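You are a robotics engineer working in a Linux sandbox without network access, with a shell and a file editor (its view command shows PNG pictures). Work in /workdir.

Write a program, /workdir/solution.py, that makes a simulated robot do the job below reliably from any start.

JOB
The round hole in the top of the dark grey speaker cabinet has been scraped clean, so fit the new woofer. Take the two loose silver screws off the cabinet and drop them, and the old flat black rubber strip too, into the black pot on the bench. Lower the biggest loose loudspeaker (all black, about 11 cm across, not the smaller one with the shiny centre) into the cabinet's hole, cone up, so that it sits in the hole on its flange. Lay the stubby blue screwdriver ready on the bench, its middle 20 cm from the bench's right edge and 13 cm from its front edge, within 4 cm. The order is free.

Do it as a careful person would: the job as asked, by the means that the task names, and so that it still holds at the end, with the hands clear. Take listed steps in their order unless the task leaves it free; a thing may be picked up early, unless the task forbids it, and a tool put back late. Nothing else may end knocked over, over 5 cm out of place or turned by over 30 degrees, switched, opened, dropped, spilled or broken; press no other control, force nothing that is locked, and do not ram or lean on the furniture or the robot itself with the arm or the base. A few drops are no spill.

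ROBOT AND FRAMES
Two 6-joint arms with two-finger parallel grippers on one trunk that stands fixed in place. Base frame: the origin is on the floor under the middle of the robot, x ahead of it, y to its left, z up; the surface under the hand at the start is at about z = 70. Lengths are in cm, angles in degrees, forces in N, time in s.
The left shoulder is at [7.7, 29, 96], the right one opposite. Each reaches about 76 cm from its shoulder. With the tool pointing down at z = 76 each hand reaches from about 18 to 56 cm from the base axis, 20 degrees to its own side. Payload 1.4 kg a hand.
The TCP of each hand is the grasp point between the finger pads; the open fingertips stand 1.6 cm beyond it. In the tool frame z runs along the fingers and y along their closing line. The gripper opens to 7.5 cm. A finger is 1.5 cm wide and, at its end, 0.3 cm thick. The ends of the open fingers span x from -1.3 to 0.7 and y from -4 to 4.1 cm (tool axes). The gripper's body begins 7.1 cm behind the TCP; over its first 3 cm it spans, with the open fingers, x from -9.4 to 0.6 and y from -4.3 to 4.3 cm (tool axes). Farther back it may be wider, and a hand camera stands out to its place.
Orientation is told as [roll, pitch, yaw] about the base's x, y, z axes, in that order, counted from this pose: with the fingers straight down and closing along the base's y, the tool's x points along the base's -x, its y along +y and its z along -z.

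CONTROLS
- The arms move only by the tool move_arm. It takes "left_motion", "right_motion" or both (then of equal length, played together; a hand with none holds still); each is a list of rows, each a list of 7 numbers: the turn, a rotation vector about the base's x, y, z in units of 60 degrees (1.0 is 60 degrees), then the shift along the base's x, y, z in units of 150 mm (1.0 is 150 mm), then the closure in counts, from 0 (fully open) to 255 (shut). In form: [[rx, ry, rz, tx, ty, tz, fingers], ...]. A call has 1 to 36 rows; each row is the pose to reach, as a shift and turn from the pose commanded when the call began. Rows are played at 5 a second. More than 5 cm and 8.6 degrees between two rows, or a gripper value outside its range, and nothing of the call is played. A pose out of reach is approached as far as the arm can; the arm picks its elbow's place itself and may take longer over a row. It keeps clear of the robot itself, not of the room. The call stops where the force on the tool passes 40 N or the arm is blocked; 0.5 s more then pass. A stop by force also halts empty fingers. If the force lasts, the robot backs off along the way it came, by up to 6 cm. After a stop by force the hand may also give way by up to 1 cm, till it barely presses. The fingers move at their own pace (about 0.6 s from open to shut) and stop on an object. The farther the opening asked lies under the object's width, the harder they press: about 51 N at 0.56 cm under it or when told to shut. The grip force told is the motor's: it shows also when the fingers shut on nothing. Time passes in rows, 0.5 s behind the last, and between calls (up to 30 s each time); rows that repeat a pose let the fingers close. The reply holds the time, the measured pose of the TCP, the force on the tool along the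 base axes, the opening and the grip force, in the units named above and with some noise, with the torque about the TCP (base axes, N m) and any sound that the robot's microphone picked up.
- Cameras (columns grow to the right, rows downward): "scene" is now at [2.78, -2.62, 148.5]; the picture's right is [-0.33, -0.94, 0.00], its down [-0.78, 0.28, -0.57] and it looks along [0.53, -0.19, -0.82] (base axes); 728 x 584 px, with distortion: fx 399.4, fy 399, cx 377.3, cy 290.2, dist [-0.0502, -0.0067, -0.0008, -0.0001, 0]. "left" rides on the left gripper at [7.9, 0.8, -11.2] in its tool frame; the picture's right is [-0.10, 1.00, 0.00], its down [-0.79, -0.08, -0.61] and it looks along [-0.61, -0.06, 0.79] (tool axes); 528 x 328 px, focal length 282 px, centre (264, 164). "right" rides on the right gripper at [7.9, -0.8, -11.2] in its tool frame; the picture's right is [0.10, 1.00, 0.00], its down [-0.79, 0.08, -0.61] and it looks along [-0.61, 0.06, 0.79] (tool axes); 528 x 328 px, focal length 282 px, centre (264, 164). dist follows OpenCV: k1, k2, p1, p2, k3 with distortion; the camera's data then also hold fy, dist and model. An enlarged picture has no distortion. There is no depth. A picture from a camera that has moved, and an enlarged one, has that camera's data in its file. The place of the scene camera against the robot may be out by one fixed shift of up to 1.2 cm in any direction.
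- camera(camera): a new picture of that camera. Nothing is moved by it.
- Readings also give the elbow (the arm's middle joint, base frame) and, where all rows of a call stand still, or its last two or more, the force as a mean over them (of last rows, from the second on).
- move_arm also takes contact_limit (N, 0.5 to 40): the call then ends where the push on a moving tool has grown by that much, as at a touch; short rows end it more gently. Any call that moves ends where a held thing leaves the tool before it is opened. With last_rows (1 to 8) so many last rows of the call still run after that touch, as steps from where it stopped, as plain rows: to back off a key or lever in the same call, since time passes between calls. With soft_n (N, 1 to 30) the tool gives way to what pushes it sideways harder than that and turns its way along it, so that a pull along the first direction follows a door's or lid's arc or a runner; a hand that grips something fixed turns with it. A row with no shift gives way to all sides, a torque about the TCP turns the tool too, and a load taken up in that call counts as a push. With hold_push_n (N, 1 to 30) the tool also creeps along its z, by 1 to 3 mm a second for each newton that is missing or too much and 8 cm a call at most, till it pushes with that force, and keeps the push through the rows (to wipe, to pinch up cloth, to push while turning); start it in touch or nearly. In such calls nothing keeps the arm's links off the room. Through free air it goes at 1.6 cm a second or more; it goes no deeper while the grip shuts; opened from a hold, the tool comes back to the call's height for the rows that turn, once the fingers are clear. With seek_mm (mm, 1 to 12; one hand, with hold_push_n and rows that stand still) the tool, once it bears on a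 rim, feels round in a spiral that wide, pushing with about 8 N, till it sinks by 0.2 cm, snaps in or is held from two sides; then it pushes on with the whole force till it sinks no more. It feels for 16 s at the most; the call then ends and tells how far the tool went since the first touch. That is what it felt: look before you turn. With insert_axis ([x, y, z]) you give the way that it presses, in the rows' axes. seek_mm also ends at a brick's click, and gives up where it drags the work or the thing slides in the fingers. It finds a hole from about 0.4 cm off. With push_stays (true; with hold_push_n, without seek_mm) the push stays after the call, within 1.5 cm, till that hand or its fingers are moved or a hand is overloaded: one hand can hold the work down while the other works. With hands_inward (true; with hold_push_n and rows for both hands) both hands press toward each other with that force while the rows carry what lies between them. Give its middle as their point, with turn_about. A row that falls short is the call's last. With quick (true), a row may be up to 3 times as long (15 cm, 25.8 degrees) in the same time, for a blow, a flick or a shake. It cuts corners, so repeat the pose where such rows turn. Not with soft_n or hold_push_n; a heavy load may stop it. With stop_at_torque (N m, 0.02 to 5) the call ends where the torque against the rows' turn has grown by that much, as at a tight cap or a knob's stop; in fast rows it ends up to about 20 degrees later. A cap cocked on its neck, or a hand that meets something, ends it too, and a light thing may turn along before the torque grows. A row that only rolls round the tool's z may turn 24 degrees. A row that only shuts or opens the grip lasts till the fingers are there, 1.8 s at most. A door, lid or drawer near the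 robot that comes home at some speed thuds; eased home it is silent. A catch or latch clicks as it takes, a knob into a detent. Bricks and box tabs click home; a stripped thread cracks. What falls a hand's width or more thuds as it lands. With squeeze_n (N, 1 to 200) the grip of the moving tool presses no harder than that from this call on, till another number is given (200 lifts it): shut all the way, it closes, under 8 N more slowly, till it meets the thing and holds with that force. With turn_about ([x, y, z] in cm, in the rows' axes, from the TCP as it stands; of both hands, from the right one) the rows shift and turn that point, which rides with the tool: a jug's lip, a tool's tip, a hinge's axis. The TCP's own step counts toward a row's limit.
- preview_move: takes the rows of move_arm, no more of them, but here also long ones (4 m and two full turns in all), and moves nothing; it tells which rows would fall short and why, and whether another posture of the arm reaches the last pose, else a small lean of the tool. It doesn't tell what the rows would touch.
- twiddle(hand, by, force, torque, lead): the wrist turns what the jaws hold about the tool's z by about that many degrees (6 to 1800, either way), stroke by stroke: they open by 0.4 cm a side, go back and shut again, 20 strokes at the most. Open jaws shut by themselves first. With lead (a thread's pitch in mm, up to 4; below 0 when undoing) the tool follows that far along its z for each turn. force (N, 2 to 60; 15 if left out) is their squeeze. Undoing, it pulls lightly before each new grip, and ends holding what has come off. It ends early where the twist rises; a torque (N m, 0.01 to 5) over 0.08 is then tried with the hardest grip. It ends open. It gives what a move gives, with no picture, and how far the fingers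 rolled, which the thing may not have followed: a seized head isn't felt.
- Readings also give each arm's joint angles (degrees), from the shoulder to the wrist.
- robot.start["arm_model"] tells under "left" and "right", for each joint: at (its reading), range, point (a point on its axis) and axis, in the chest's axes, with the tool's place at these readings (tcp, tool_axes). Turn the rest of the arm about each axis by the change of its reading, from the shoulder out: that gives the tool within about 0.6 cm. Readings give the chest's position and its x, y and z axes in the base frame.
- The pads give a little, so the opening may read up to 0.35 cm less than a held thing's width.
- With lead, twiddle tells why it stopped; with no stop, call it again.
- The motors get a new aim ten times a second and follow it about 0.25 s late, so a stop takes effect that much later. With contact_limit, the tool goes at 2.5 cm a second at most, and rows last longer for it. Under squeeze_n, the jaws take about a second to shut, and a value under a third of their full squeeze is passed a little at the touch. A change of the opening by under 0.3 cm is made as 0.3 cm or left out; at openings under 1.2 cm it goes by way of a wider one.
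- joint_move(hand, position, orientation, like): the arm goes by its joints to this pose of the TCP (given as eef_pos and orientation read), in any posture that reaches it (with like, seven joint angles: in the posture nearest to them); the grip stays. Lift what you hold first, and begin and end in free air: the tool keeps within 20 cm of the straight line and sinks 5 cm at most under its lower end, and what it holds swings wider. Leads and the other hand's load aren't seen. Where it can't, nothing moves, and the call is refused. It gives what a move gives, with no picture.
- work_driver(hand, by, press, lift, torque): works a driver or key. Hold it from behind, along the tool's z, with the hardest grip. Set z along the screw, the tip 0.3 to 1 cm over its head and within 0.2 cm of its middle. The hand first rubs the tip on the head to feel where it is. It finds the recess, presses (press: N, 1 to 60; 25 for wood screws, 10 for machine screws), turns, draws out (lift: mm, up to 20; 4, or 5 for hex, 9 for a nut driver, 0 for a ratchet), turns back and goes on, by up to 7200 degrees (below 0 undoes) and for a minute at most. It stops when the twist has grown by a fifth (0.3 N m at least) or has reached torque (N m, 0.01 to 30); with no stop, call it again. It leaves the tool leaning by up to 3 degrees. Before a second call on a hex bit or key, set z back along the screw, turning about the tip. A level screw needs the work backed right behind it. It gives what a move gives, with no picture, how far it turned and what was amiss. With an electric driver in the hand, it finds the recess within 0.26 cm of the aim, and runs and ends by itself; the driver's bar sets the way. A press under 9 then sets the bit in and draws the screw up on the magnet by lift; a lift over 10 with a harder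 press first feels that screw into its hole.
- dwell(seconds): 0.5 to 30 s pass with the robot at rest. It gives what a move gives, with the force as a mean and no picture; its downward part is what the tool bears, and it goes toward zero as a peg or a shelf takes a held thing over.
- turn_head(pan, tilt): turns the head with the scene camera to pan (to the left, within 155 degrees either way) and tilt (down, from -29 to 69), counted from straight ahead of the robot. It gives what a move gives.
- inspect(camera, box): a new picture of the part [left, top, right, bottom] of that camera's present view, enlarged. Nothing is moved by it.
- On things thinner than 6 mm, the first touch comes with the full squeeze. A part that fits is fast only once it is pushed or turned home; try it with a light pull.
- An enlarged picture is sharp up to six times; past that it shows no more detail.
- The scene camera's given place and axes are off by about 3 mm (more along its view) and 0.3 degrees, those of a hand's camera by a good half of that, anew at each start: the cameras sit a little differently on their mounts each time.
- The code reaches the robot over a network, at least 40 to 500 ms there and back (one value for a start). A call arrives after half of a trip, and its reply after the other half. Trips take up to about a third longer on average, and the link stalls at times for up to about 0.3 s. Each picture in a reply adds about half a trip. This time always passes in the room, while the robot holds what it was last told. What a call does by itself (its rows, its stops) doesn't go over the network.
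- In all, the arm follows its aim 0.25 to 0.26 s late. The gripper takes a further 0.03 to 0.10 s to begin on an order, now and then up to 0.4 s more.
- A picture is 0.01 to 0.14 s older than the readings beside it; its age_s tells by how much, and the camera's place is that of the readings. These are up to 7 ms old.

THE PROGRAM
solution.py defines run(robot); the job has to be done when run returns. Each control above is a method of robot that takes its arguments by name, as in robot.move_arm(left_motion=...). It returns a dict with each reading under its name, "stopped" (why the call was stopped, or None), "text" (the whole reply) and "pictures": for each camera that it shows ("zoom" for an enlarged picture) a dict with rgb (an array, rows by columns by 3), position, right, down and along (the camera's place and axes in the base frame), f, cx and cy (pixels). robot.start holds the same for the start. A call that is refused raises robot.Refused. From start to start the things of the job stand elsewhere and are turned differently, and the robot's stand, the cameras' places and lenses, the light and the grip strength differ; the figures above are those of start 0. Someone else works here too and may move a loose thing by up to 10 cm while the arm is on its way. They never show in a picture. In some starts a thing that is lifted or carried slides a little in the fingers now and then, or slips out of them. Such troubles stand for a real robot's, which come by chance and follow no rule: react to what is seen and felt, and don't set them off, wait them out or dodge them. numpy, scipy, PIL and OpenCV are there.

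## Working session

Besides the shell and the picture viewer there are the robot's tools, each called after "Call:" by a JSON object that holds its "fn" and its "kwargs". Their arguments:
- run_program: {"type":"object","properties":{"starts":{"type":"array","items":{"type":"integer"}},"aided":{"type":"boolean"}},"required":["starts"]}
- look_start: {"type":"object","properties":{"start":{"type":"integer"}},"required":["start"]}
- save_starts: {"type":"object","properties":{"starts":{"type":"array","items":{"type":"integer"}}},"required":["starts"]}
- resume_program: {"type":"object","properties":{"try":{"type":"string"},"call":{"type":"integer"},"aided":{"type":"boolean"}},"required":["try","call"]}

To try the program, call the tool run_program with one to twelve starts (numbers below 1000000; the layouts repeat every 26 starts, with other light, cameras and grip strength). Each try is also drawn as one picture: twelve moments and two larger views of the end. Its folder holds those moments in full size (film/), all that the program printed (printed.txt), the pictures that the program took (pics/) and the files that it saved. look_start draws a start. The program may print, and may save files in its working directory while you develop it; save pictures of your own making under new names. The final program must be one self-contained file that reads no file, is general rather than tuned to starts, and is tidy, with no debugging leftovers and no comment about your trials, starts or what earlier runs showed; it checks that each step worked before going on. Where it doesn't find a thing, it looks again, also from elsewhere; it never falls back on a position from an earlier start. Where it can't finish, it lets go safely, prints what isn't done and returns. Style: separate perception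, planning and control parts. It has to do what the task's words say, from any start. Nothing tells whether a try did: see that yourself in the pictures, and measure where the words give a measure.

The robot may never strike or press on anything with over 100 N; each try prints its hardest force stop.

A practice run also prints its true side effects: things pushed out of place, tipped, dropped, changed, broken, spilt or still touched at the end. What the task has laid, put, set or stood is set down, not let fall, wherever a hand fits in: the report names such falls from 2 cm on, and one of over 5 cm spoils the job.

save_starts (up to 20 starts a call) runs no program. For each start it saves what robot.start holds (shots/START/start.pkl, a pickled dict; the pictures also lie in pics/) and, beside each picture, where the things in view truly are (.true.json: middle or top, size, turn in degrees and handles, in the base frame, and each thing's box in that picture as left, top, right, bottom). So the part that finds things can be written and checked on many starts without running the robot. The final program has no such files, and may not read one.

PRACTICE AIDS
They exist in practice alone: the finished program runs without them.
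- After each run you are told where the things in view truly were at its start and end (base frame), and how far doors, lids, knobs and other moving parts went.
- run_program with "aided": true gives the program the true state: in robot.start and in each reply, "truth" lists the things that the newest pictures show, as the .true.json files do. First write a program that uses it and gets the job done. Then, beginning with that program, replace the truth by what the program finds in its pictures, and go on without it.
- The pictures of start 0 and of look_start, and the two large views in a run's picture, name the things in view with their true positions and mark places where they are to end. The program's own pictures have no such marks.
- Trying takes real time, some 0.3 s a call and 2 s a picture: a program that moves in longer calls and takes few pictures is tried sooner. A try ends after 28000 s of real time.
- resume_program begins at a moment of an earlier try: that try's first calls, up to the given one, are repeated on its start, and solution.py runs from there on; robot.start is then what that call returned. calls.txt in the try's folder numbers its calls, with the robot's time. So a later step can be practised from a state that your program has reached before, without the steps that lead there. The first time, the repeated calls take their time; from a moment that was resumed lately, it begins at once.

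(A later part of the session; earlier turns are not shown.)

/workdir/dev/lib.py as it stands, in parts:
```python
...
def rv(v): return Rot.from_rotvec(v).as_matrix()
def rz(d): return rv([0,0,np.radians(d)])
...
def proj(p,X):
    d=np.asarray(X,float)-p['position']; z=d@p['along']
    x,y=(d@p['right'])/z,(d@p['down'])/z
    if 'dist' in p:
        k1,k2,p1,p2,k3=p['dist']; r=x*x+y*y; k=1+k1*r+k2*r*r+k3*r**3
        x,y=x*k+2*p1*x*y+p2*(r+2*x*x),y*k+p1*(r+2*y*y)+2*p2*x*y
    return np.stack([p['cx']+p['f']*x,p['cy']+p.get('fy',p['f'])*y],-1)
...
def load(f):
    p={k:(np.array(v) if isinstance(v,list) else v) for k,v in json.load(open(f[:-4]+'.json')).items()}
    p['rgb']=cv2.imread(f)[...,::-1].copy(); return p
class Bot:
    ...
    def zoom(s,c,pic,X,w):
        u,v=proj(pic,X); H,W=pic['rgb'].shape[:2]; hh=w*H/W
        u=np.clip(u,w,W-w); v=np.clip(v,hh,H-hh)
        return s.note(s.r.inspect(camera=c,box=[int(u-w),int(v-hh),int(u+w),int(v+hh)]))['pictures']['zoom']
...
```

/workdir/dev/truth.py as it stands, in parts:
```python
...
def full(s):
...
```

View /tmp/a.png

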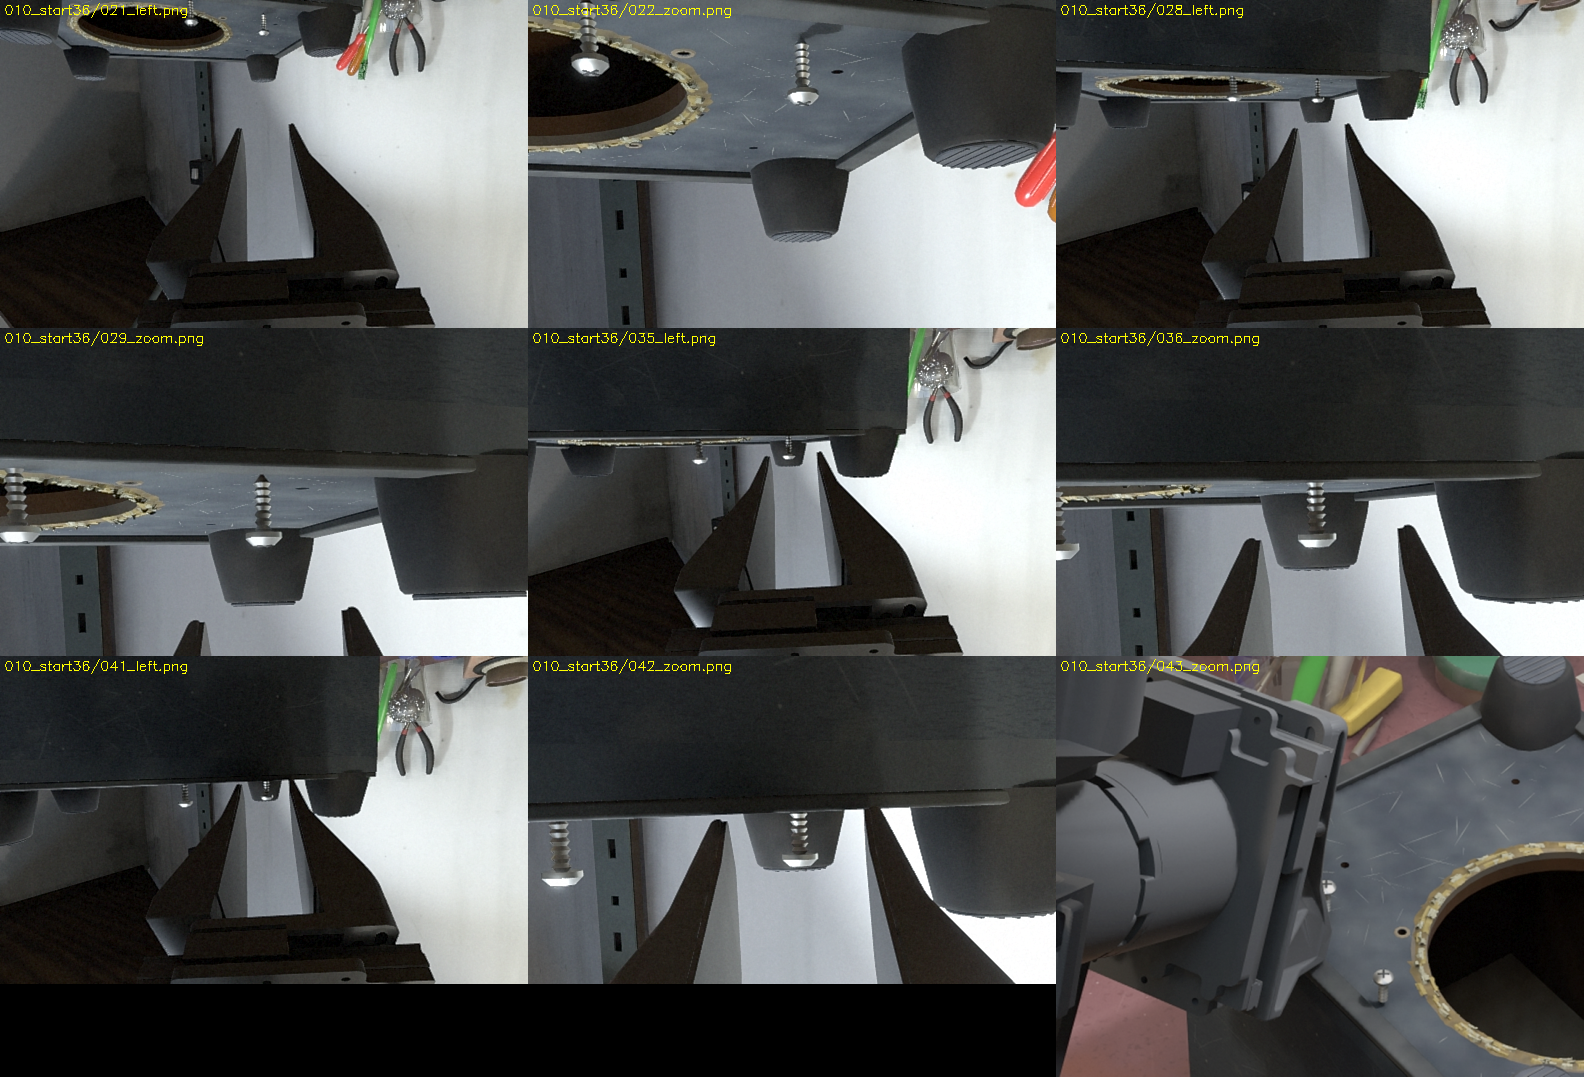

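```bash
cd /workdir; cat > /tmp/e.py <<'E'
import sys; sys.path.insert(0,'/workdir/dev')
from lib import *; from truth import *
from scipy.optimize import least_squares
np.set_printoptions(precision=1,suppress=True,linewidth=150)
a=np.linspace(0,2*np.pi,72)
def circ(c,r,z): return np.c_[c[0]+r*np.cos(a),c[1]+r*np.sin(a),0*a+z]
def model(t):
    n=t['name']; c=t.get('centre')
    if n=='low black pot': return np.r_[circ(c,5.1,78.5),circ(c,4.8,70)]
    if 'strip' in n: return np.array([[x,y,z] for x in(-3.9,3.9) for y in(-.6,.6) for z in(-.1,.2)])@rz(t['yaw']).T+c
    if 'four-inch' in n: return np.r_[circ(c,5.7,74.8),circ(c,3.4,70),np.array([rz(t['yaw']+45+90*k)@[6.7,y,0] for k in range(4) for y in(-.45,.45)])+[c[0],c[1],74.7]]
    if 'ticket' in n: return np.array(t['corners'])
def moved(p,x,o):
    Q=rv(np.radians(x[:3])); q=dict(p); q['position']=Q@(p['position']-o)+o+x[3:]/10
    for k in('right','down','along'): q[k]=Q@p[k]
    return q
for s in range(26):
    S=pickle.load(open(f'shots/{s}/start.pkl','rb')); out=f'{s:2d}'
    for h in ('left','right','scene'):
        p=S['pictures'][h]; T=[(model(t),np.array(t['box'],float)) for t in json.load(open(f'shots/{s}/pics/000_{h}.true.json'))['things'] if 'box' in t and model(t) is not None]
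        T=[(m,b) for m,b in T if b[0]>1 and b[1]>1 and b[2]<p['rgb'].shape[1]-2]
        o=np.array(S[h+'_eef_pos']) if h!='scene' else p['position']
        def box(q,m): uv=proj(q,m); return np.r_[uv.min(0),uv.max(0)]
        T=[(m,b) for m,b in T if np.all(np.abs((b[2:]-b[:2])/(box(p,m)[2:]-box(p,m)[:2])-1)<.2)]
        if len(T)<(3 if h!='scene' else 2): out+=' '*45; continue
        f=lambda x:np.r_[np.concatenate([box(moved(p,x,o),m)-b for m,b in T]),x[:3]/(8 if h!='scene' else .01),x[3:]/15]
        r=least_squares(f,np.zeros(6),loss='soft_l1'); out+=f' {h[0]} {r.x[:3]} {np.round(r.x[3:]).astype(int)} {np.median(abs(r.fun)):.1f}'.ljust(45)
    print(out)
E
python3 /tmp/e.py
```

```text
 0                                              r [-3.2  0.  -2.4] [4 5 4] 0.4               s [-0. -0.  0.] [-4  0 10] 0.4              
 1 l [-2.9 -0.5 -3.6] [-3 -4  1] 0.4                                                         s [ 0. -0. -0.] [ 2 -2  2] 0.2              
 2                                              r [-2.7  0.6  2.7] [-3 -2  9] 0.3            s [-0.  0.  0.] [-19  -4   2] 0.3           
 3                                              r [-2.   1.4  0.8] [ 4 -8 -2] 0.3            s [-0.  0.  0.] [7 3 8] 0.5                 
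 4 l [-0.7 -0.2  1.3] [-6  5  1] 0.2            r [-3.1  0.9 -1.4] [-2 -5  3] 0.3            s [ 0. -0. -0.] [-3  7  5] 0.3              
 5                                              r [ 4.3 -3.9  2.5] [-5 14  5] 0.4            s [0. 0. 0.] [-1  8  1] 0.2                 
 6                                              r [-0.2  2.4 -2.7] [6 3 3] 0.3               s [-0. -0. -0.] [4 5 4] 0.4                 
 7                                                                                           s [ 0.  0. -0.] [  6 -12  10] 0.4           
 8                                              r [ 0.6 -0.6 -4.7] [2 9 2] 0.2               s [-0.  0.  0.] [-1 -4  5] 0.2              
 9 l [ 2.2 -2.3 -4.1] [ 1  6 -4] 0.3                                                         s [0. 0. 0.] [-6  1  9] 0.5                 
10 l [-0.2  0.3  3.7] [-6 -3  4] 0.2            r [ 2.9 -0.7 -0.4] [-5  6  3] 0.4            s [-0. -0.  0.] [ 5 -6  3] 0.1              
11                                              r [-0.1 -0.5  4. ] [3 4 2] 0.2               s [ 0. -0. -0.] [-5 -1  7] 0.3              
12 l [-1.6  0.3 -0.8] [2 5 4] 0.3               r [-2.5  1.4 -0.8] [3 0 0] 0.3               s [-0. -0.  0.] [10 -3  7] 0.4              
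13 l [-2.8 -2.7 -1.2] [-2  3 -5] 0.4                                                         s [-0.  0. -0.] [-7 -4  5] 0.4              
14 l [1.6 3.  2.5] [2 2 4] 0.3                  r [-1.8  1.9  5.7] [-5  2 -1] 0.5            s [0. 0. 0.] [-7 12  7] 0.2                 
15                                              r [-2.5 -0.2 -1.4] [-3 -5 -1] 0.3                                                        
16 l [-0.4 -2.  -4.4] [4 6 2] 0.3                                                            s [ 0.  0. -0.] [-9  2  6] 0.4              
17                                              r [-2.1  2.3 -0.1] [  7 -11   7] 0.5         s [ 0.  0. -0.] [-5 -2 -1] 0.2              
18                                              r [-5.5  1.9 -0.9] [-6 -6  7] 0.5            s [-0. -0. -0.] [ -3 -13   3] 0.2           
19 l [ 1.8  1.9 -0.5] [-1 12 -2] 0.2            r [-0.8 -1.4 -1.7] [ 1  2 -1] 0.2            s [-0. -0.  0.] [2 9 8] 0.6                 
20 l [-1.6 -1.2 -0.2] [ 2  9 -2] 0.2            r [-1.7 -0.1 -3.5] [3 5 4] 0.5               s [ 0. -0.  0.] [ 5  6 10] 0.5              
21 l [ 3.1  2.3 -0. ] [10 -2  8] 0.3            r [-1.1  1.2 -2.8] [1 0 3] 0.4               s [0. 0. 0.] [-9  4 13] 0.3                 
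22                                                                                           s [ 0. -0. -0.] [-4  8  8] 0.5              
23 l [-1.1 -0.3  0.9] [0 2 6] 0.2               r [ 0.9 -2.1 -0.6] [-3  7 -1] 0.3            s [-0. -0. -0.] [ 3 -7 13] 0.3              
24 l [-1.   0.8  1.2] [-6  1  6] 0.4            r [-0.9 -1.7 -1.2] [ 3  3 -3] 0.2            s [-0.  0.  0.] [3 1 3] 0.2                 
25 l [-4.   0.5 -2.7] [-1  9  2] 0.5            r [0.  0.  1.8] [-1  3  0] 0.3               s [-0. -0.  0.] [-8  5  8] 0.4              
```

```bash
cd /workdir; cat > /tmp/r.py <<'E'
import sys; sys.path.insert(0,'/workdir/dev')
from lib import *; from truth import *
import glob
F=full(0); fs=sorted(glob.glob('runs/008_start26/pics/*zoom.png'))
def rect(p,c,yaw,half,n=640):
    g=(np.arange(n)-n/2+.5)*2*half/n; X,Y=np.meshgrid(g,-g)
    uv=proj(p,np.stack([X,Y,0*X],-1)@rz(yaw).T+c).astype(np.float32)
    im=cv2.remap(p['rgb'][...,::-1],uv[...,0],uv[...,1],1); im=(255*(im/255.)**.6).astype(np.uint8)
    for k in range(-int(half),int(half)+1):
        for j in range(-int(half),int(half)+1):
            cv2.circle(im,(int(n/2+k*n/2/half),int(n/2+j*n/2/half)),2 if k%5==0 and j%5==0 else 1,(0,0,255) if k%5==0 and j%5==0 else (0,255,0),-1)
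    return im
o=np.array([0.,0,0])
a=rect(load(fs[0]),F['hole'],36,14)
b=rect(load(fs[2]),F['woofer'][0]+[0,0,2.35],78+45,8)
c=rect(load(fs[0]),F['hole']+[0,0,2.6],36,14)
d=rect(load(fs[5]),F['pot'][0]+[0,0,4.2],0,8)
cv2.imwrite('/tmp/a.png',np.vstack([np.hstack([a,b]),np.hstack([c,d])]))
E
python3 /tmp/r.py
```

```text
(no output)
```

View /tmp/a.png

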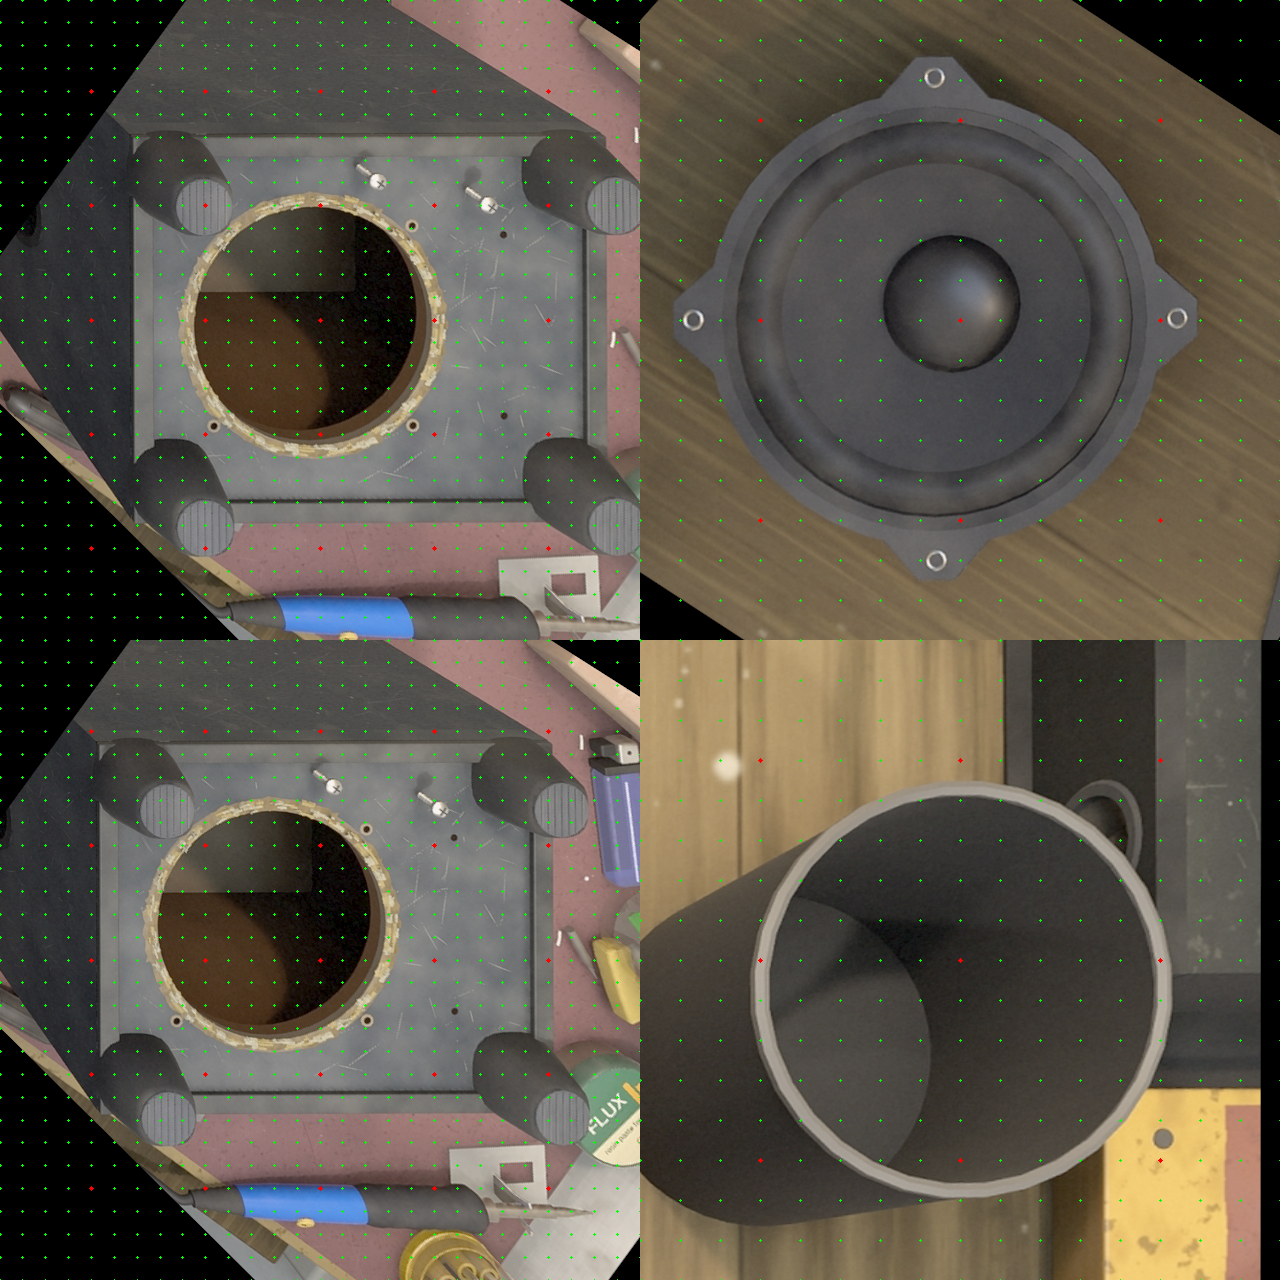

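```bash
cd /workdir; cat > /tmp/r.py <<'E'
import sys; sys.path.insert(0,'/workdir/dev')
from lib import *; from truth import *
import glob
def rect(p,z,x0,x1,y0,y1,s):
    Y,X=np.meshgrid(np.arange(y1,y0,-s),np.arange(x1,x0,-s))
    P=np.stack([X,Y,0*X+z],-1); uv=proj(p,P).astype(np.float32)
    d=P-p['position']; uv[(d@p['along'])<.6*np.linalg.norm(d,axis=-1)]=-9
    im=cv2.remap(p['rgb'][...,::-1],uv[...,0],uv[...,1],1); return (255*(im/255.)**.55).astype(np.uint8)
out=[]
for s in (27,28,30):
    fs=sorted(glob.glob(f'runs/008_start{s}/pics/*scene.png'))[::-1][:3]
    im=0
    for f in fs[::-1]:
        r=rect(load(f),70,-15,85,-85,105,.25); im=np.where(r.sum(-1,keepdims=True)>0,r,im).astype(np.uint8)
    for x in range(-10,85,10):
        for y in range(-80,105,10): cv2.circle(im,(int((105-y)*4),int((85-x)*4)),2 if x*y==0 else 1,(0,0,255),-1)
    out.append(im)
fs=sorted(glob.glob(f'runs/008_start30/pics/*scene.png'))
out.append(cv2.resize(cv2.imread(fs[1]),(760,400)))
cv2.imwrite('/tmp/a.png',np.vstack([np.hstack(out[:2]),np.hstack(out[2:])]))
E
python3 /tmp/r.py
```

```text
(no output)
```

View /tmp/a.png

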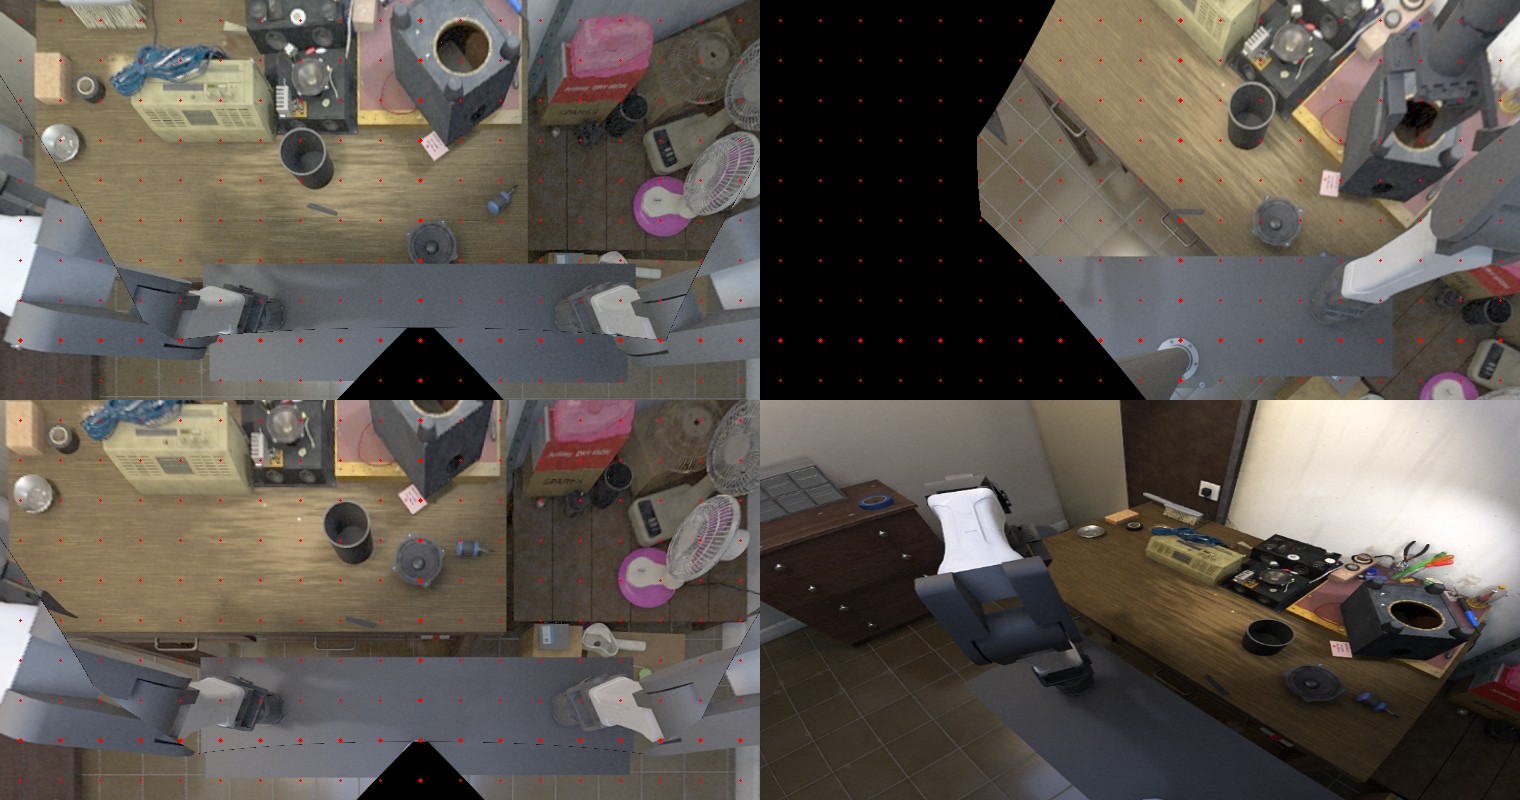

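```bash
cd /workdir; mkdir -p src; cat > src/1_geometry.py <<'E'
"""Fit a woofer into a speaker cabinet and tidy the bench.

Lengths are in cm and angles in degrees, in the robot's base frame. The head
camera finds the things; before each grasp the hand's own camera measures them
again, so that errors in the arm's readings cancel out.

Parts: geometry, perception, planning, control, skills, the job.
"""
from dataclasses import dataclass, field
from itertools import product

import cv2
import numpy as np
from scipy import ndimage
from scipy.optimize import least_squares
from scipy.spatial.transform import Rotation

# Sizes of the things.
BENCH_Z = 70.0
CABINET_Z = BENCH_Z + 16.9           # the top panel; its frame is at the hole, x along the long side
CABINET_X = (-8.15, 12.9)
CABINET_HALF_WIDTH = 8.55
CABINET_FEET = [(x, y) for x in (-6.45, 11.05) for y in (-6.85, 6.85)]
FOOT_RADIUS, FOOT_HEIGHT = 1.8, 2.6
HOLE_RING = 5.5                      # radius of the pale ring round the hole
POT_Z, POT_RING = BENCH_Z + 8.5, 5.1
WOOFER_HEIGHT = 4.8                  # its frame is on top of the flange, x through an ear
WOOFER_RADIUS, MAGNET_RADIUS, EAR_RADIUS, EYELET_RADIUS = 5.65, 3.4, 6.65, 6.13
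STRIP_LENGTH = 7.9
DRIVER_RADIUS, DRIVER_HANDLE = 1.65, -2.4   # its frame is at its middle, x toward the blade
SCREW_LENGTH = 1.4                   # its frame is at its tip, z toward the head

# Where the screwdriver is to lie.
FROM_RIGHT_EDGE, FROM_FRONT_EDGE = 20.0, 13.0


class Failed(Exception):
    """A step did not work out; it may be tried again."""


# --------------------------------------------------------------------------
# Geometry
# --------------------------------------------------------------------------

UP = np.array([0.0, 0.0, 1.0])


def turn(axis, degrees):
    return Rotation.from_euler(axis, degrees, degrees=True).as_matrix()


def heading(degrees):
    return np.array([np.cos(np.radians(degrees)), np.sin(np.radians(degrees)), 0.0])


def bearing(vector):
    return float(np.degrees(np.arctan2(vector[1], vector[0])))


def wrap(degrees, period=360.0):
    return (degrees + period / 2) % period - period / 2


def length(vector):
    return np.linalg.norm(vector, axis=-1)


def unit(vector):
    return vector / length(vector)[..., None]


def at_height(point, z):
    return np.array([point[0], point[1], z], float)


def circle(radius, count):
    return radius * np.array([heading(360 * k / count) for k in range(count)])


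@dataclass(frozen=True, eq=False)
class Pose:
    """A place p and the axes R (as columns) of a frame."""
    p: np.ndarray
    R: np.ndarray

    @staticmethod
    def level(point, yaw=0.0):
        return Pose(np.array(point, float), turn("z", yaw))

    @property
    def yaw(self):
        return bearing(self.R[:, 0])

    @property
    def tilt(self):
        return float(np.degrees(np.arccos(np.clip(self.R[2, 2], -1, 1))))

    def apply(self, points):
        return np.asarray(points, float) @ self.R.T + self.p

    def local(self, points):
        return (np.asarray(points, float) - self.p) @ self.R

    def __matmul__(self, other):
        return Pose(self.apply(other.p), self.R @ other.R)

    def inverse(self):
        return Pose(-self.p @ self.R, self.R.T)

    def shifted(self, shift):
        return Pose(self.p + shift, self.R)

    def moved(self, step):
        """This pose after a step: a rotation vector in degrees, then a shift."""
        return Pose(self.p + step[3:], Rotation.from_rotvec(step[:3], degrees=True).as_matrix() @ self.R)

    def step_to(self, other):
        return np.r_[Rotation.from_matrix(other.R @ self.R.T).as_rotvec(degrees=True), other.p - self.p]


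def tool_axes(azimuth, lean, roll=0.0):
    """Axes of a tool that leans from straight down toward azimuth, then rolls about its fingers."""
    return turn("z", azimuth) @ turn("y", 180 - lean) @ turn("z", roll)


# The robot's own shape.
SIDE = {"left": 1, "right": -1}
FINGERTIP = np.array([0.0, 0.0, 1.6])
PLATE_X, PLATE_HALF_WIDTH, PLATE_Z = (-6.0, 16.0), 40.0, (87.0, 90.0)
PLATE_TOP = np.array(list(product(PLATE_X, (-PLATE_HALF_WIDTH, PLATE_HALF_WIDTH), PLATE_Z[1:])))
GRIPPER_BODY = np.array(list(product(np.linspace(-9.4, 0.6, 5), (-4.5, 0, 4.5), (-7.1, -10.0))))


def finger_points(gap, side):
    """Points on the edges of one wedge-shaped finger, in the tool frame."""
    points = []
    for z in (1.6, 0.8, 0.0, -0.8, -2.0, -3.4, -4.8, -6.2):
        thickness = np.interp(-z, (-1.6, 0.8, 6.2), (0.3, 0.7, 2.6))
        for x, y in product(np.linspace(0.6, z - 2.0, 3), (0, thickness)):
            points.append((x, side * (gap / 2 + y), z))
    return np.array(points)
E
cat > src/2_perception.py <<'E'
# --------------------------------------------------------------------------
# Perception: from pictures to poses
# --------------------------------------------------------------------------

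LIGHT, COOL, GREEN = range(3)   # channels: log brightness, log blue over red, log green over red


class View:
    """A picture with its camera. Whatever lies behind the given solids is masked out."""

    def __init__(self, picture, solids=()):
        self.origin = np.array(picture["position"], float)
        self.axes = np.array([picture[name] for name in ("right", "down", "along")], float)
        self.focal = np.array([picture["f"], picture.get("fy", picture["f"])])
        self.centre = np.array([picture["cx"], picture["cy"]])
        self.distortion = np.array(picture.get("dist", np.zeros(5)), float)
        self.rgb = np.asarray(picture["rgb"], np.float32)
        self.size = np.array(self.rgb.shape[1::-1])
        self.hidden = np.zeros(self.rgb.shape[:2], np.uint8)
        for solid in solids:
            pixels = self.project(solid)
            pixels = pixels[np.isfinite(pixels[:, 0])]
            if len(pixels) > 2:
                cv2.fillConvexPoly(self.hidden, cv2.convexHull(pixels.astype(np.int32)), 1)

    def project(self, points):
        """Pixels of points; NaN for those behind the camera."""
        x, y, z = np.moveaxis((np.asarray(points, float) - self.origin) @ self.axes.T, -1, 0)
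        z = np.where(z > 0.5, z, np.nan)
        x, y = x / z, y / z
        k1, k2, p1, p2, k3 = self.distortion
        r2 = np.minimum(x * x + y * y, 2.5)
        radial = 1 + r2 * (k1 + r2 * (k2 + r2 * k3))
        bent = (x * radial + 2 * p1 * x * y + p2 * (r2 + 2 * x * x),
                y * radial + 2 * p2 * x * y + p1 * (r2 + 2 * y * y))
        return np.stack(bent, -1) * self.focal + self.centre

    def rays(self, pixels):
        flat = (np.asarray(pixels, float) - self.centre) / self.focal
        flat = cv2.undistortPoints(flat.reshape(-1, 1, 2), np.eye(3), self.distortion).reshape(flat.shape)
        return unit(flat @ self.axes[:2] + self.axes[2])

    def onto(self, point, z):
        """Where the line of sight to point is at height z."""
        return self.origin + (point - self.origin) * (z - self.origin[2]) / (point[2] - self.origin[2])

    def scale(self, point):
        """Pixels per cm at point."""
        return self.focal[0] / max((point - self.origin) @ self.axes[2], 1.0)

    def channels(self, blur):
        red, green, blue = np.moveaxis(cv2.GaussianBlur(self.rgb, (0, 0), max(blur, 0.5)) + 6, -1, 0)
        image = np.log(np.dstack([(red + green + blue) / 3, blue / red, green / red]))
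        image[self.hidden > 0] = np.nan
        return image

    def plan(self, frame, reach, cell):
        """The channels on a square grid in the xy plane of frame, indexed [x, y]."""
        steps = cell * np.arange(-round(reach / cell), round(reach / cell) + 1)
        grid = np.stack(np.meshgrid(steps, steps, [0.0], indexing="ij"), -1)[:, :, 0]
        return sample(self.channels(0.4 * cell * self.scale(frame.p)), self.project(frame.apply(grid))), steps


def sample(image, pixels):
    """Values of image at a two-dimensional array of pixels; NaN outside it."""
    pixels = np.nan_to_num(pixels, nan=-9.0).clip(-9, 9999).astype(np.float32)
    return cv2.remap(image, pixels, None, cv2.INTER_LINEAR, borderValue=(np.nan,) * 3)


@dataclass(frozen=True)
class Pattern:
    """How a thing looks from above.

    A probe is (channel, contrast, spot, places beside it): the spot exceeds
    all those places by the contrast.
    """
    z: float
    period: float
    probes: list
    least_score: float = 0.6


def ring_pattern(z, radius):
    return Pattern(z, 0, [(LIGHT, 0.3, radius * u, [(radius - 0.9) * u, (radius + 0.9) * u])
                          for u in circle(1, 28)[:, :2]]
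                   + [(LIGHT, 0.7, radius * u, [0.6 * radius * u]) for u in circle(1, 20)[:, :2]], 0.5)


HOLE = ring_pattern(CABINET_Z, HOLE_RING)
POT = ring_pattern(POT_Z, POT_RING)
WOOFER = Pattern(BENCH_Z + WOOFER_HEIGHT, 0,
                 [(COOL, 0.35, r * u, [6.5 * u]) for u in circle(1, 24)[:, :2] for r in (3.0, 5.0)], 0.55)
STRIP = Pattern(BENCH_Z + 0.2, 180,
                [(COOL, 0.35, (x, 0), [(x, -1.3), (x, 1.3)]) for x in np.linspace(-3.2, 3.2, 9)]
                + [(COOL, 0.35, (3.3 * end, 0), [(4.6 * end, 0)]) for end in (-1, 1)])
DRIVER = Pattern(BENCH_Z + DRIVER_RADIUS + 0.3, 360,
                 [(COOL, 0.35, (x, y), [(-2.0, y)]) for x in (-4.1, 0.15) for y in (-0.7, 0, 0.7)]
                 + [(COOL, 0.8, (x, 0), [(x, -2.6), (x, 2.6), (end, 0.8), (end, -0.8)])
                    for x, end in ((-4.1, -5.6), (0.15, 1.8))]
                 + [(COOL, 0.3, (-2.0, y), [(-2.0, 2.4 * y)]) for y in (-1.1, 1.1)]
                 + [(COOL, 0.2, (x, 0), [(x, -0.9), (x, 0.9)]) for x in (1.8, 2.8, 3.8)])


def match(view, pattern, near, reach, cell=0.25, count=1):
    """Up to count level poses within reach of near at which the pattern shows, best first."""
    margin = round(7 / cell)
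    plan, steps = view.plan(Pose.level(at_height(near, pattern.z)), reach + margin * cell, cell)
    layers, steps = np.moveaxis(plan, -1, 0).copy(), steps[margin:-margin]
    yaws = np.arange(0, pattern.period, 7.5) if pattern.period else np.zeros(1)
    scores = np.zeros((len(yaws), len(steps), len(steps)), np.float32)

    def around(channel, offset):
        i, j = margin + np.rint(offset / cell).astype(int)
        return layers[channel, i:i + len(steps), j:j + len(steps)]

    for score, yaw in zip(scores, yaws):
        spin = turn("z", yaw)[:2, :2]
        for channel, contrast, spot, beside in pattern.probes:
            excess = around(channel, spin @ spot) - np.max([around(channel, spin @ b) for b in beside], axis=0)
            score += np.where(np.isnan(excess), 0.3, np.tanh(1.5 * excess / contrast).clip(-0.3))
    scores /= len(pattern.probes)

    poses = []
    while len(poses) < count and scores.max() > pattern.least_score:
        k, i, j = np.unravel_index(scores.argmax(), scores.shape)
        close = np.hypot(*np.meshgrid(steps - steps[i], steps - steps[j], indexing="ij")) < 3
        turns = wrap(yaws - yaws[k], pattern.period or 360)
        weight = (scores - scores.max() + 0.08).clip(0) * close * (abs(turns) < 30)[:, None, None]
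        weight /= weight.sum()
        place = (near[0] + weight.sum((0, 2)) @ steps, near[1] + weight.sum((0, 1)) @ steps, pattern.z)
        poses.append(Pose.level(place, yaws[k] + weight.sum((1, 2)) @ turns))
        scores[:, close] = 0
    return poses


def fit_pose(prior, errors, tilt_spread, height_spread):
    """The pose near prior that makes errors(pose) small, ignoring stray ones."""
    spread = np.array([tilt_spread, tilt_spread, 30, 5, 5, height_spread])
    result = least_squares(lambda step: np.r_[errors(prior.moved(step)), step / spread],
                           np.zeros(6), loss="soft_l1", x_scale=[5, 5, 5, 1, 1, 1], max_nfev=40)
    return prior.moved(result.x)


def fit_ring(view, prior, radius, tilt_spread, height_spread):
    """The pose of a pale ring that shows near prior, or None."""
    scale = view.scale(prior.p)
    light = view.channels(0.09 * scale)[..., LIGHT].copy()
    outward, pose = circle(1, 60), prior
    for window in (0.9, 0.5, 0.35):
        offsets = np.arange(-window - 0.45, window + 0.46, 0.05)
        pixels = view.project(pose.apply(outward[:, None] * (radius + offsets)[:, None]))
        across = sample(light, pixels)
        inner, middle, outer = across[:, :-18], across[:, 9:-9], across[:, 18:]
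        ridge = np.nan_to_num(middle - np.maximum(inner, outer))
        seen = ridge.max(1) > 0.12
        if seen.sum() < 22:
            return None
        weight = (ridge - 0.5 * ridge.max(1, keepdims=True)).clip(0)[seen]
        found = (np.nan_to_num(pixels[seen, 9:-9]) * weight[..., None]).sum(1) / weight.sum(1, keepdims=True)
        ring = view.project(pose.apply(radius * outward))
        normals = unit(np.roll(ring, 1, 0) - np.roll(ring, -1, 0))[seen, ::-1] * (1, -1)

        def errors(trial):
            misses = view.project(trial.apply(radius * outward[seen])) - found
            return np.nan_to_num((misses * normals).sum(1) / (0.07 * scale), nan=9.0)

        pose = fit_pose(prior, errors, tilt_spread, height_spread)
    return pose if (abs(errors(pose)) < 1.3).sum() >= max(22, 0.7 * seen.sum()) else None


def find_ring(view, pattern, radius, near, reach, tilt_spread=0.2, height_spread=0.02):
    for rough in match(view, pattern, near, reach, count=2):
        pose = fit_ring(view, rough, radius, tilt_spread, height_spread)
        if pose and pose.tilt < 12 and abs(pose.p[2] - pattern.z) < 3.5:
            return pose
    return None


def cabinet_yaw(view, hole):
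    """The turn about the hole at which the cabinet's outline and dark feet fit best."""
    image = view.channels(0.07 * view.scale(hole))
    outline = [((x, side * CABINET_HALF_WIDTH, 0.2), (0, side, 0))
               for x in np.linspace(-4, 8.5, 12) for side in (-1, 1)]
    outline += [((x, y, 0.2), (np.sign(x), 0, 0)) for x in CABINET_X for y in np.linspace(-4.5, 4.5, 12)]
    edge, outward = np.moveaxis(np.array(outline, float), 1, 0)
    feet = np.array([[(x, y, 0.3) for x, y in CABINET_FEET]])
    panel = np.nanmedian(sample(image, view.project(hole + circle(6.8, 40)[None]))[..., LIGHT])

    def score(yaw):
        pose = Pose.level(hole, yaw)
        inside, outside = sample(image, view.project(pose.apply([edge - 0.3 * outward, edge + 0.3 * outward])))
        darkness = panel - sample(image, view.project(pose.apply(feet)))[..., LIGHT]
        return (np.nan_to_num(np.tanh(length(inside - outside) / 0.4)).mean()
                + 0.5 * np.nan_to_num(np.tanh(darkness / 0.4)).mean())

    return max(np.arange(0, 360, 1.5), key=score)


def bright_spots(view, size):
    """Pixels and strengths of the small spots, size pixels across, that are paler than all round them."""
    light = view.channels(0.25 * size)[..., LIGHT]
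    light = np.where(np.isnan(light), 9, light).astype(np.float32)
    rim = np.zeros((2 * round(0.85 * size) + 1,) * 2, np.uint8)
    cv2.circle(rim, (len(rim) // 2,) * 2, len(rim) // 2, 1)
    around = cv2.filter2D(light, -1, rim / rim.sum())
    strength = light - 0.6 * around - 0.4 * cv2.dilate(light, rim)
    rows, columns = np.nonzero((strength == cv2.dilate(strength, np.ones_like(rim))) & (strength > 0.06))
    return np.c_[columns, rows].astype(float), strength[rows, columns]


def spot_centre(view, pixel, size):
    """The centre of brightness of a small pale spot."""
    half = int(np.ceil(0.75 * size))
    offsets = np.stack(np.meshgrid(*[np.arange(-half, half + 1)] * 2), -1)
    inside = length(offsets) <= 0.75 * size
    blue = view.rgb[..., 2].copy()
    for _ in range(2):
        patch = cv2.getRectSubPix(blue, (2 * half + 1,) * 2, tuple(map(float, pixel)))[inside]
        low, high = np.percentile(patch, 35), patch.max()
        weight = ((patch - low) / (high - low + 1) - 0.2).clip(1e-6, 0.25)
        pixel = pixel + weight @ offsets[inside] / weight.sum()
    return pixel


def fit_woofer(view, prior, tilt_spread, height_spread, yaw_reach=45, slack=0.9):
    """The woofer's pose near prior from the silver eyelets in its ears, or None."""
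    eyelets, scale = circle(EYELET_RADIUS, 4), view.scale(prior.p)
    spots, strengths = bright_spots(view, 0.5 * scale)
    if len(spots) < 3:
        return None
    guesses = {}
    for spin in np.arange(-yaw_reach, yaw_reach + 1, 3.0):
        turned = prior @ Pose.level((0, 0, 0), spin)
        expected = np.nan_to_num(view.project(turned.apply(eyelets)), nan=-999.0)
        gaps = spots[:, None] - expected
        for shift in gaps[length(gaps) < 2.5 * scale]:
            merit = np.tanh(strengths / 0.3)[:, None] * (1 - (length(gaps - shift) / (slack * scale)) ** 2)
            chosen = tuple(np.where(merit.max(0) > 0, merit.argmax(0), -1))
            total = merit.max(0).clip(0).sum()
            if chosen.count(-1) <= 1 and total > guesses.get(chosen, (0,))[0]:
                guesses[chosen] = total, turned
    best, best_merit = None, 1.2
    for chosen in sorted(guesses, key=lambda key: -guesses[key][0])[:6]:
        used = [(k, index) for k, index in enumerate(chosen) if index >= 0]
        points = eyelets[[k for k, _ in used]]
        found = np.array([spot_centre(view, spots[index], 0.5 * scale) for _, index in used])

        def errors(trial):
            return np.nan_to_num(view.project(trial.apply(points)) - found, nan=999.0).ravel() / (0.04 * scale)

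        pose = fit_pose(guesses[chosen][1], errors, tilt_spread, height_spread)
        step = guesses[chosen][1].step_to(pose)
        strain = np.sum(np.r_[errors(pose) / 3, step[:2] / tilt_spread, step[5] / height_spread] ** 2)
        merit = sum(np.tanh(strengths[index] / 0.3) for _, index in used) - 0.06 * strain
        if merit > best_merit:
            best, best_merit = pose, merit
    return best
E
cat > dev/build.sh <<'E'
#!/bin/bash
# build.sh [hook.py] : joins the parts; with a hook, appends it for development
cd /workdir; python3 - "$@" <<'P'
import glob,sys
s='\n\n'.join(open(f).read() for f in sorted(glob.glob('src/[0-9]*.py')))
open('dev/main.py','w').write(s)
open('solution.py','w').write(s+''.join('\n\n'+open(f).read() for f in sys.argv[1:]))
P
E
chmod +x dev/build.sh; dev/build.sh
cat > dev/t_scene.py <<'E'
import sys,glob,re,time; sys.path.insert(0,'/workdir/dev')
from main import *; from lib import load; from truth import full
np.set_printoptions(precision=1,suppress=True,linewidth=170)
for d in sorted(glob.glob('/workdir/runs/008_*')):
    s=int(re.findall(r'start(\d+)',d)[0]); F=full(s)
    v=View(load(sorted(glob.glob(d+'/pics/*scene.png'))[-1]),[PLATE_TOP]); out=f'{s}'; t=time.time()
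    for n,pat,tr in (('hole',HOLE,(F['hole'],0)),('pot',POT,F['pot']),('woof',WOOFER,F['woofer']),('strip',STRIP,F['strip']),('drv',DRIVER,F['driver'])):
        r=match(v,pat,[45,0],55,cell=.3 if not pat.period else .4,count=3)
        out+=f' | {n} {len(r)}'+(f' {r[0].p[:2]-tr[0][:2]}' if r else '')+(f' {wrap(r[0].yaw-tr[1],pat.period):.0f}' if r and pat.period else '')
    print(out,round(time.time()-t,1))
E
python3 dev/t_scene.py
```

```text
26 | hole 1 [ 0.  -0.3] | pot 1 [ 0.2 -0.6] | woof 3 [ 0.2 -0.5] | strip 3 [ 56.  -28.5] 12 | drv 3 [-0.  -0.2] -5 1.0
27 | hole 1 [-0.3  0.4] | pot 1 [-0.3  0.4] | woof 3 [ 30.4 -45.6] | strip 3 [ 52.2 -46.9] -40 | drv 3 [-0.5  0.4] 0 0.8
28 | hole 1 [-0.2  0.1] | pot 1 [-0.  -0.4] | woof 3 [ 0.1 -0.2] | strip 3 [ 0.3 -0.5] 2 | drv 3 [75.9 27.3] 160 0.9
29 | hole 1 [0.4 0.7] | pot 1 [0.7 0.5] | woof 3 [0.7 0.5] | strip 3 [ 31.2 -65.3] 11 | drv 3 [0.8 0.3] 7 0.9
30 | hole 2 [1.3 0.7] | pot 1 [1.3 0.7] | woof 3 [1.1 0.6] | strip 3 [ 69.4 -31.2] -44 | drv 3 [0.9 0.9] -5 0.8
31 | hole 1 [-0.4 -0.5] | pot 1 [-0.2 -0.5] | woof 3 [-0.4 -0.6] | strip 3 [ 58.3 -32.9] 69 | drv 3 [-0.7 -0.5] -2 0.6
32 | hole 2 [1.  0.8] | pot 1 [1.3 0.9] | woof 3 [1.  0.7] | strip 3 [ 69.  -24.6] 83 | drv 3 [0.6 0.8] -1 0.7
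33 | hole 1 [0.5 0.3] | pot 1 [1.1 0.2] | woof 3 [0.9 0.3] | strip 3 [ 63.3 -34.2] 42 | drv 3 [0.8 0.4] -0 0.6
34 | hole 1 [-0.1  0.2] | pot 1 [0.3 0.1] | woof 3 [0.2 0.2] | strip 3 [ 65.4 -35.6] 30 | drv 3 [-0.   0.4] -1 0.8
35 | hole 1 [0.5 0.1] | pot 1 [0.7 0.1] | woof 3 [0.7 0. ] | strip 3 [ 54.3 -34.3] 5 | drv 3 [ 0.4 -0.1] 2 0.8
36 | hole 1 [-1.3  0. ] | pot 1 [-0.7 -0. ] | woof 3 [-1.   0.2] | strip 3 [ 52.7 -33. ] 42 | drv 3 [-1.1  0.1] 1 0.8
37 | hole 1 [ 0.2 -0.8] | pot 1 [ 0.6 -0.8] | woof 3 [ 0.1 -0.7] | strip 3 [ 57.9 -39.9] -61 | drv 3 [ 0.  -0.5] 1 0.8
```

```bash
cd /workdir; cat > /tmp/w.py <<'E'
import sys,glob,re,time; sys.path.insert(0,'/workdir/dev')
from main import *; from lib import load; from truth import full
np.set_printoptions(precision=2,suppress=True,linewidth=190)
for d in sorted(glob.glob('/workdir/runs/008_*')):
    s=int(re.findall(r'start(\d+)',d)[0]); F=full(s)
    v=View(load(sorted(glob.glob(d+'/pics/*scene.png'))[-1]),[PLATE_TOP]); im=v.channels(2)
    pts={'lit':[48,6,70],'dark':[26,-24,70],'left':[32,50,70],'side':[32,-36,70],'mat':[66,11,72],'radio':[55,50,77],'yel':[56.5,8,72.2]}
    print(s,*[f"{k} {sample(im,v.project(F['f'](p))[None,None])[0,0]}" for k,p in pts.items()])
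E
python3 /tmp/w.py
```

```text
26 lit [ 4.37 -0.75 -0.24] dark [ 3.62 -0.64 -0.22] left [ 3.86 -0.75 -0.24] side [ 3.13 -0.47 -0.2 ] mat [ 4.4  -0.61 -0.46] radio [ 4.38 -0.59 -0.14] yel [ 3.81 -0.78 -0.25]
27 lit [ 4.47 -0.56 -0.14] dark [nan nan nan] left [ 3.97 -0.55 -0.12] side [ 3.13 -0.36 -0.13] mat [ 4.45 -0.4  -0.35] radio [ 4.29 -0.35 -0.04] yel [ 3.91 -0.74 -0.2 ]
28 lit [ 4.59 -0.63 -0.19] dark [nan nan nan] left [ 4.38 -0.68 -0.22] side [nan nan nan] mat [ 4.6  -0.51 -0.4 ] radio [ 4.62 -0.49 -0.09] yel [ 4.1  -0.69 -0.22]
29 lit [ 4.69 -0.65 -0.21] dark [ 3.68 -0.41 -0.12] left [3.65 0.12 0.03] side [ 3.38 -0.39 -0.17] mat [ 3.8   0.03 -0.05] radio [ 4.88 -0.53 -0.1 ] yel [ 4.07 -0.38 -0.15]
30 lit [ 4.14 -0.55 -0.18] dark [ 3.72 -0.52 -0.19] left [ 4.23 -0.7  -0.23] side [ 3.27 -0.33 -0.15] mat [ 4.44 -0.54 -0.44] radio [ 4.67 -0.55 -0.12] yel [ 4.04 -0.61 -0.2 ]
31 lit [ 4.39 -0.62 -0.18] dark [ 3.66 -0.52 -0.16] left [ 4.23 -0.66 -0.21] side [ 3.25 -0.27 -0.1 ] mat [ 4.42 -0.49 -0.41] radio [ 4.33 -0.45 -0.08] yel [ 3.87 -0.86 -0.25]
32 lit [ 4.48 -0.57 -0.17] dark [ 3.69 -0.47 -0.15] left [ 4.27 -0.63 -0.19] side [ 3.15 -0.31 -0.11] mat [ 4.44 -0.49 -0.4 ] radio [ 4.74 -0.51 -0.07] yel [ 4.1  -0.55 -0.16]
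33 lit [ 4.68 -0.68 -0.23] dark [nan nan nan] left [ 4.09 -0.72 -0.25] side [ 3.16 -0.51 -0.21] mat [ 4.68 -0.58 -0.45] radio [ 4.9  -0.64 -0.15] yel [ 4.28 -0.66 -0.23]
34 lit [ 4.61 -0.6  -0.19] dark [ 3.88 -0.49 -0.17] left [ 4.37 -0.66 -0.22] side [ 3.43 -0.27 -0.12] mat [ 4.61 -0.47 -0.4 ] radio [ 4.61 -0.45 -0.08] yel [ 4.1  -0.7  -0.23]
35 lit [ 4.62 -0.61 -0.21] dark [ 3.78 -0.6  -0.22] left [ 3.99 -0.66 -0.23] side [ 3.18 -0.43 -0.2 ] mat [ 4.56 -0.5  -0.42] radio [ 4.74 -0.53 -0.11] yel [ 4.14 -0.59 -0.2 ]
36 lit [ 4.21 -0.64 -0.2 ] dark [ 3.45 -0.56 -0.19] left [ 4.07 -0.7  -0.23] side [ 2.85 -0.38 -0.16] mat [ 4.28 -0.48 -0.41] radio [ 4.07 -0.4  -0.08] yel [ 3.96 -1.1  -0.3 ]
37 lit [ 4.57 -0.57 -0.18] dark [ 3.5  -0.33 -0.09] left [ 4.33 -0.61 -0.2 ] side [ 3.34 -0.3  -0.13] mat [ 4.56 -0.46 -0.4 ] radio [ 4.72 -0.45 -0.07] yel [ 4.09 -0.6  -0.2 ]
```

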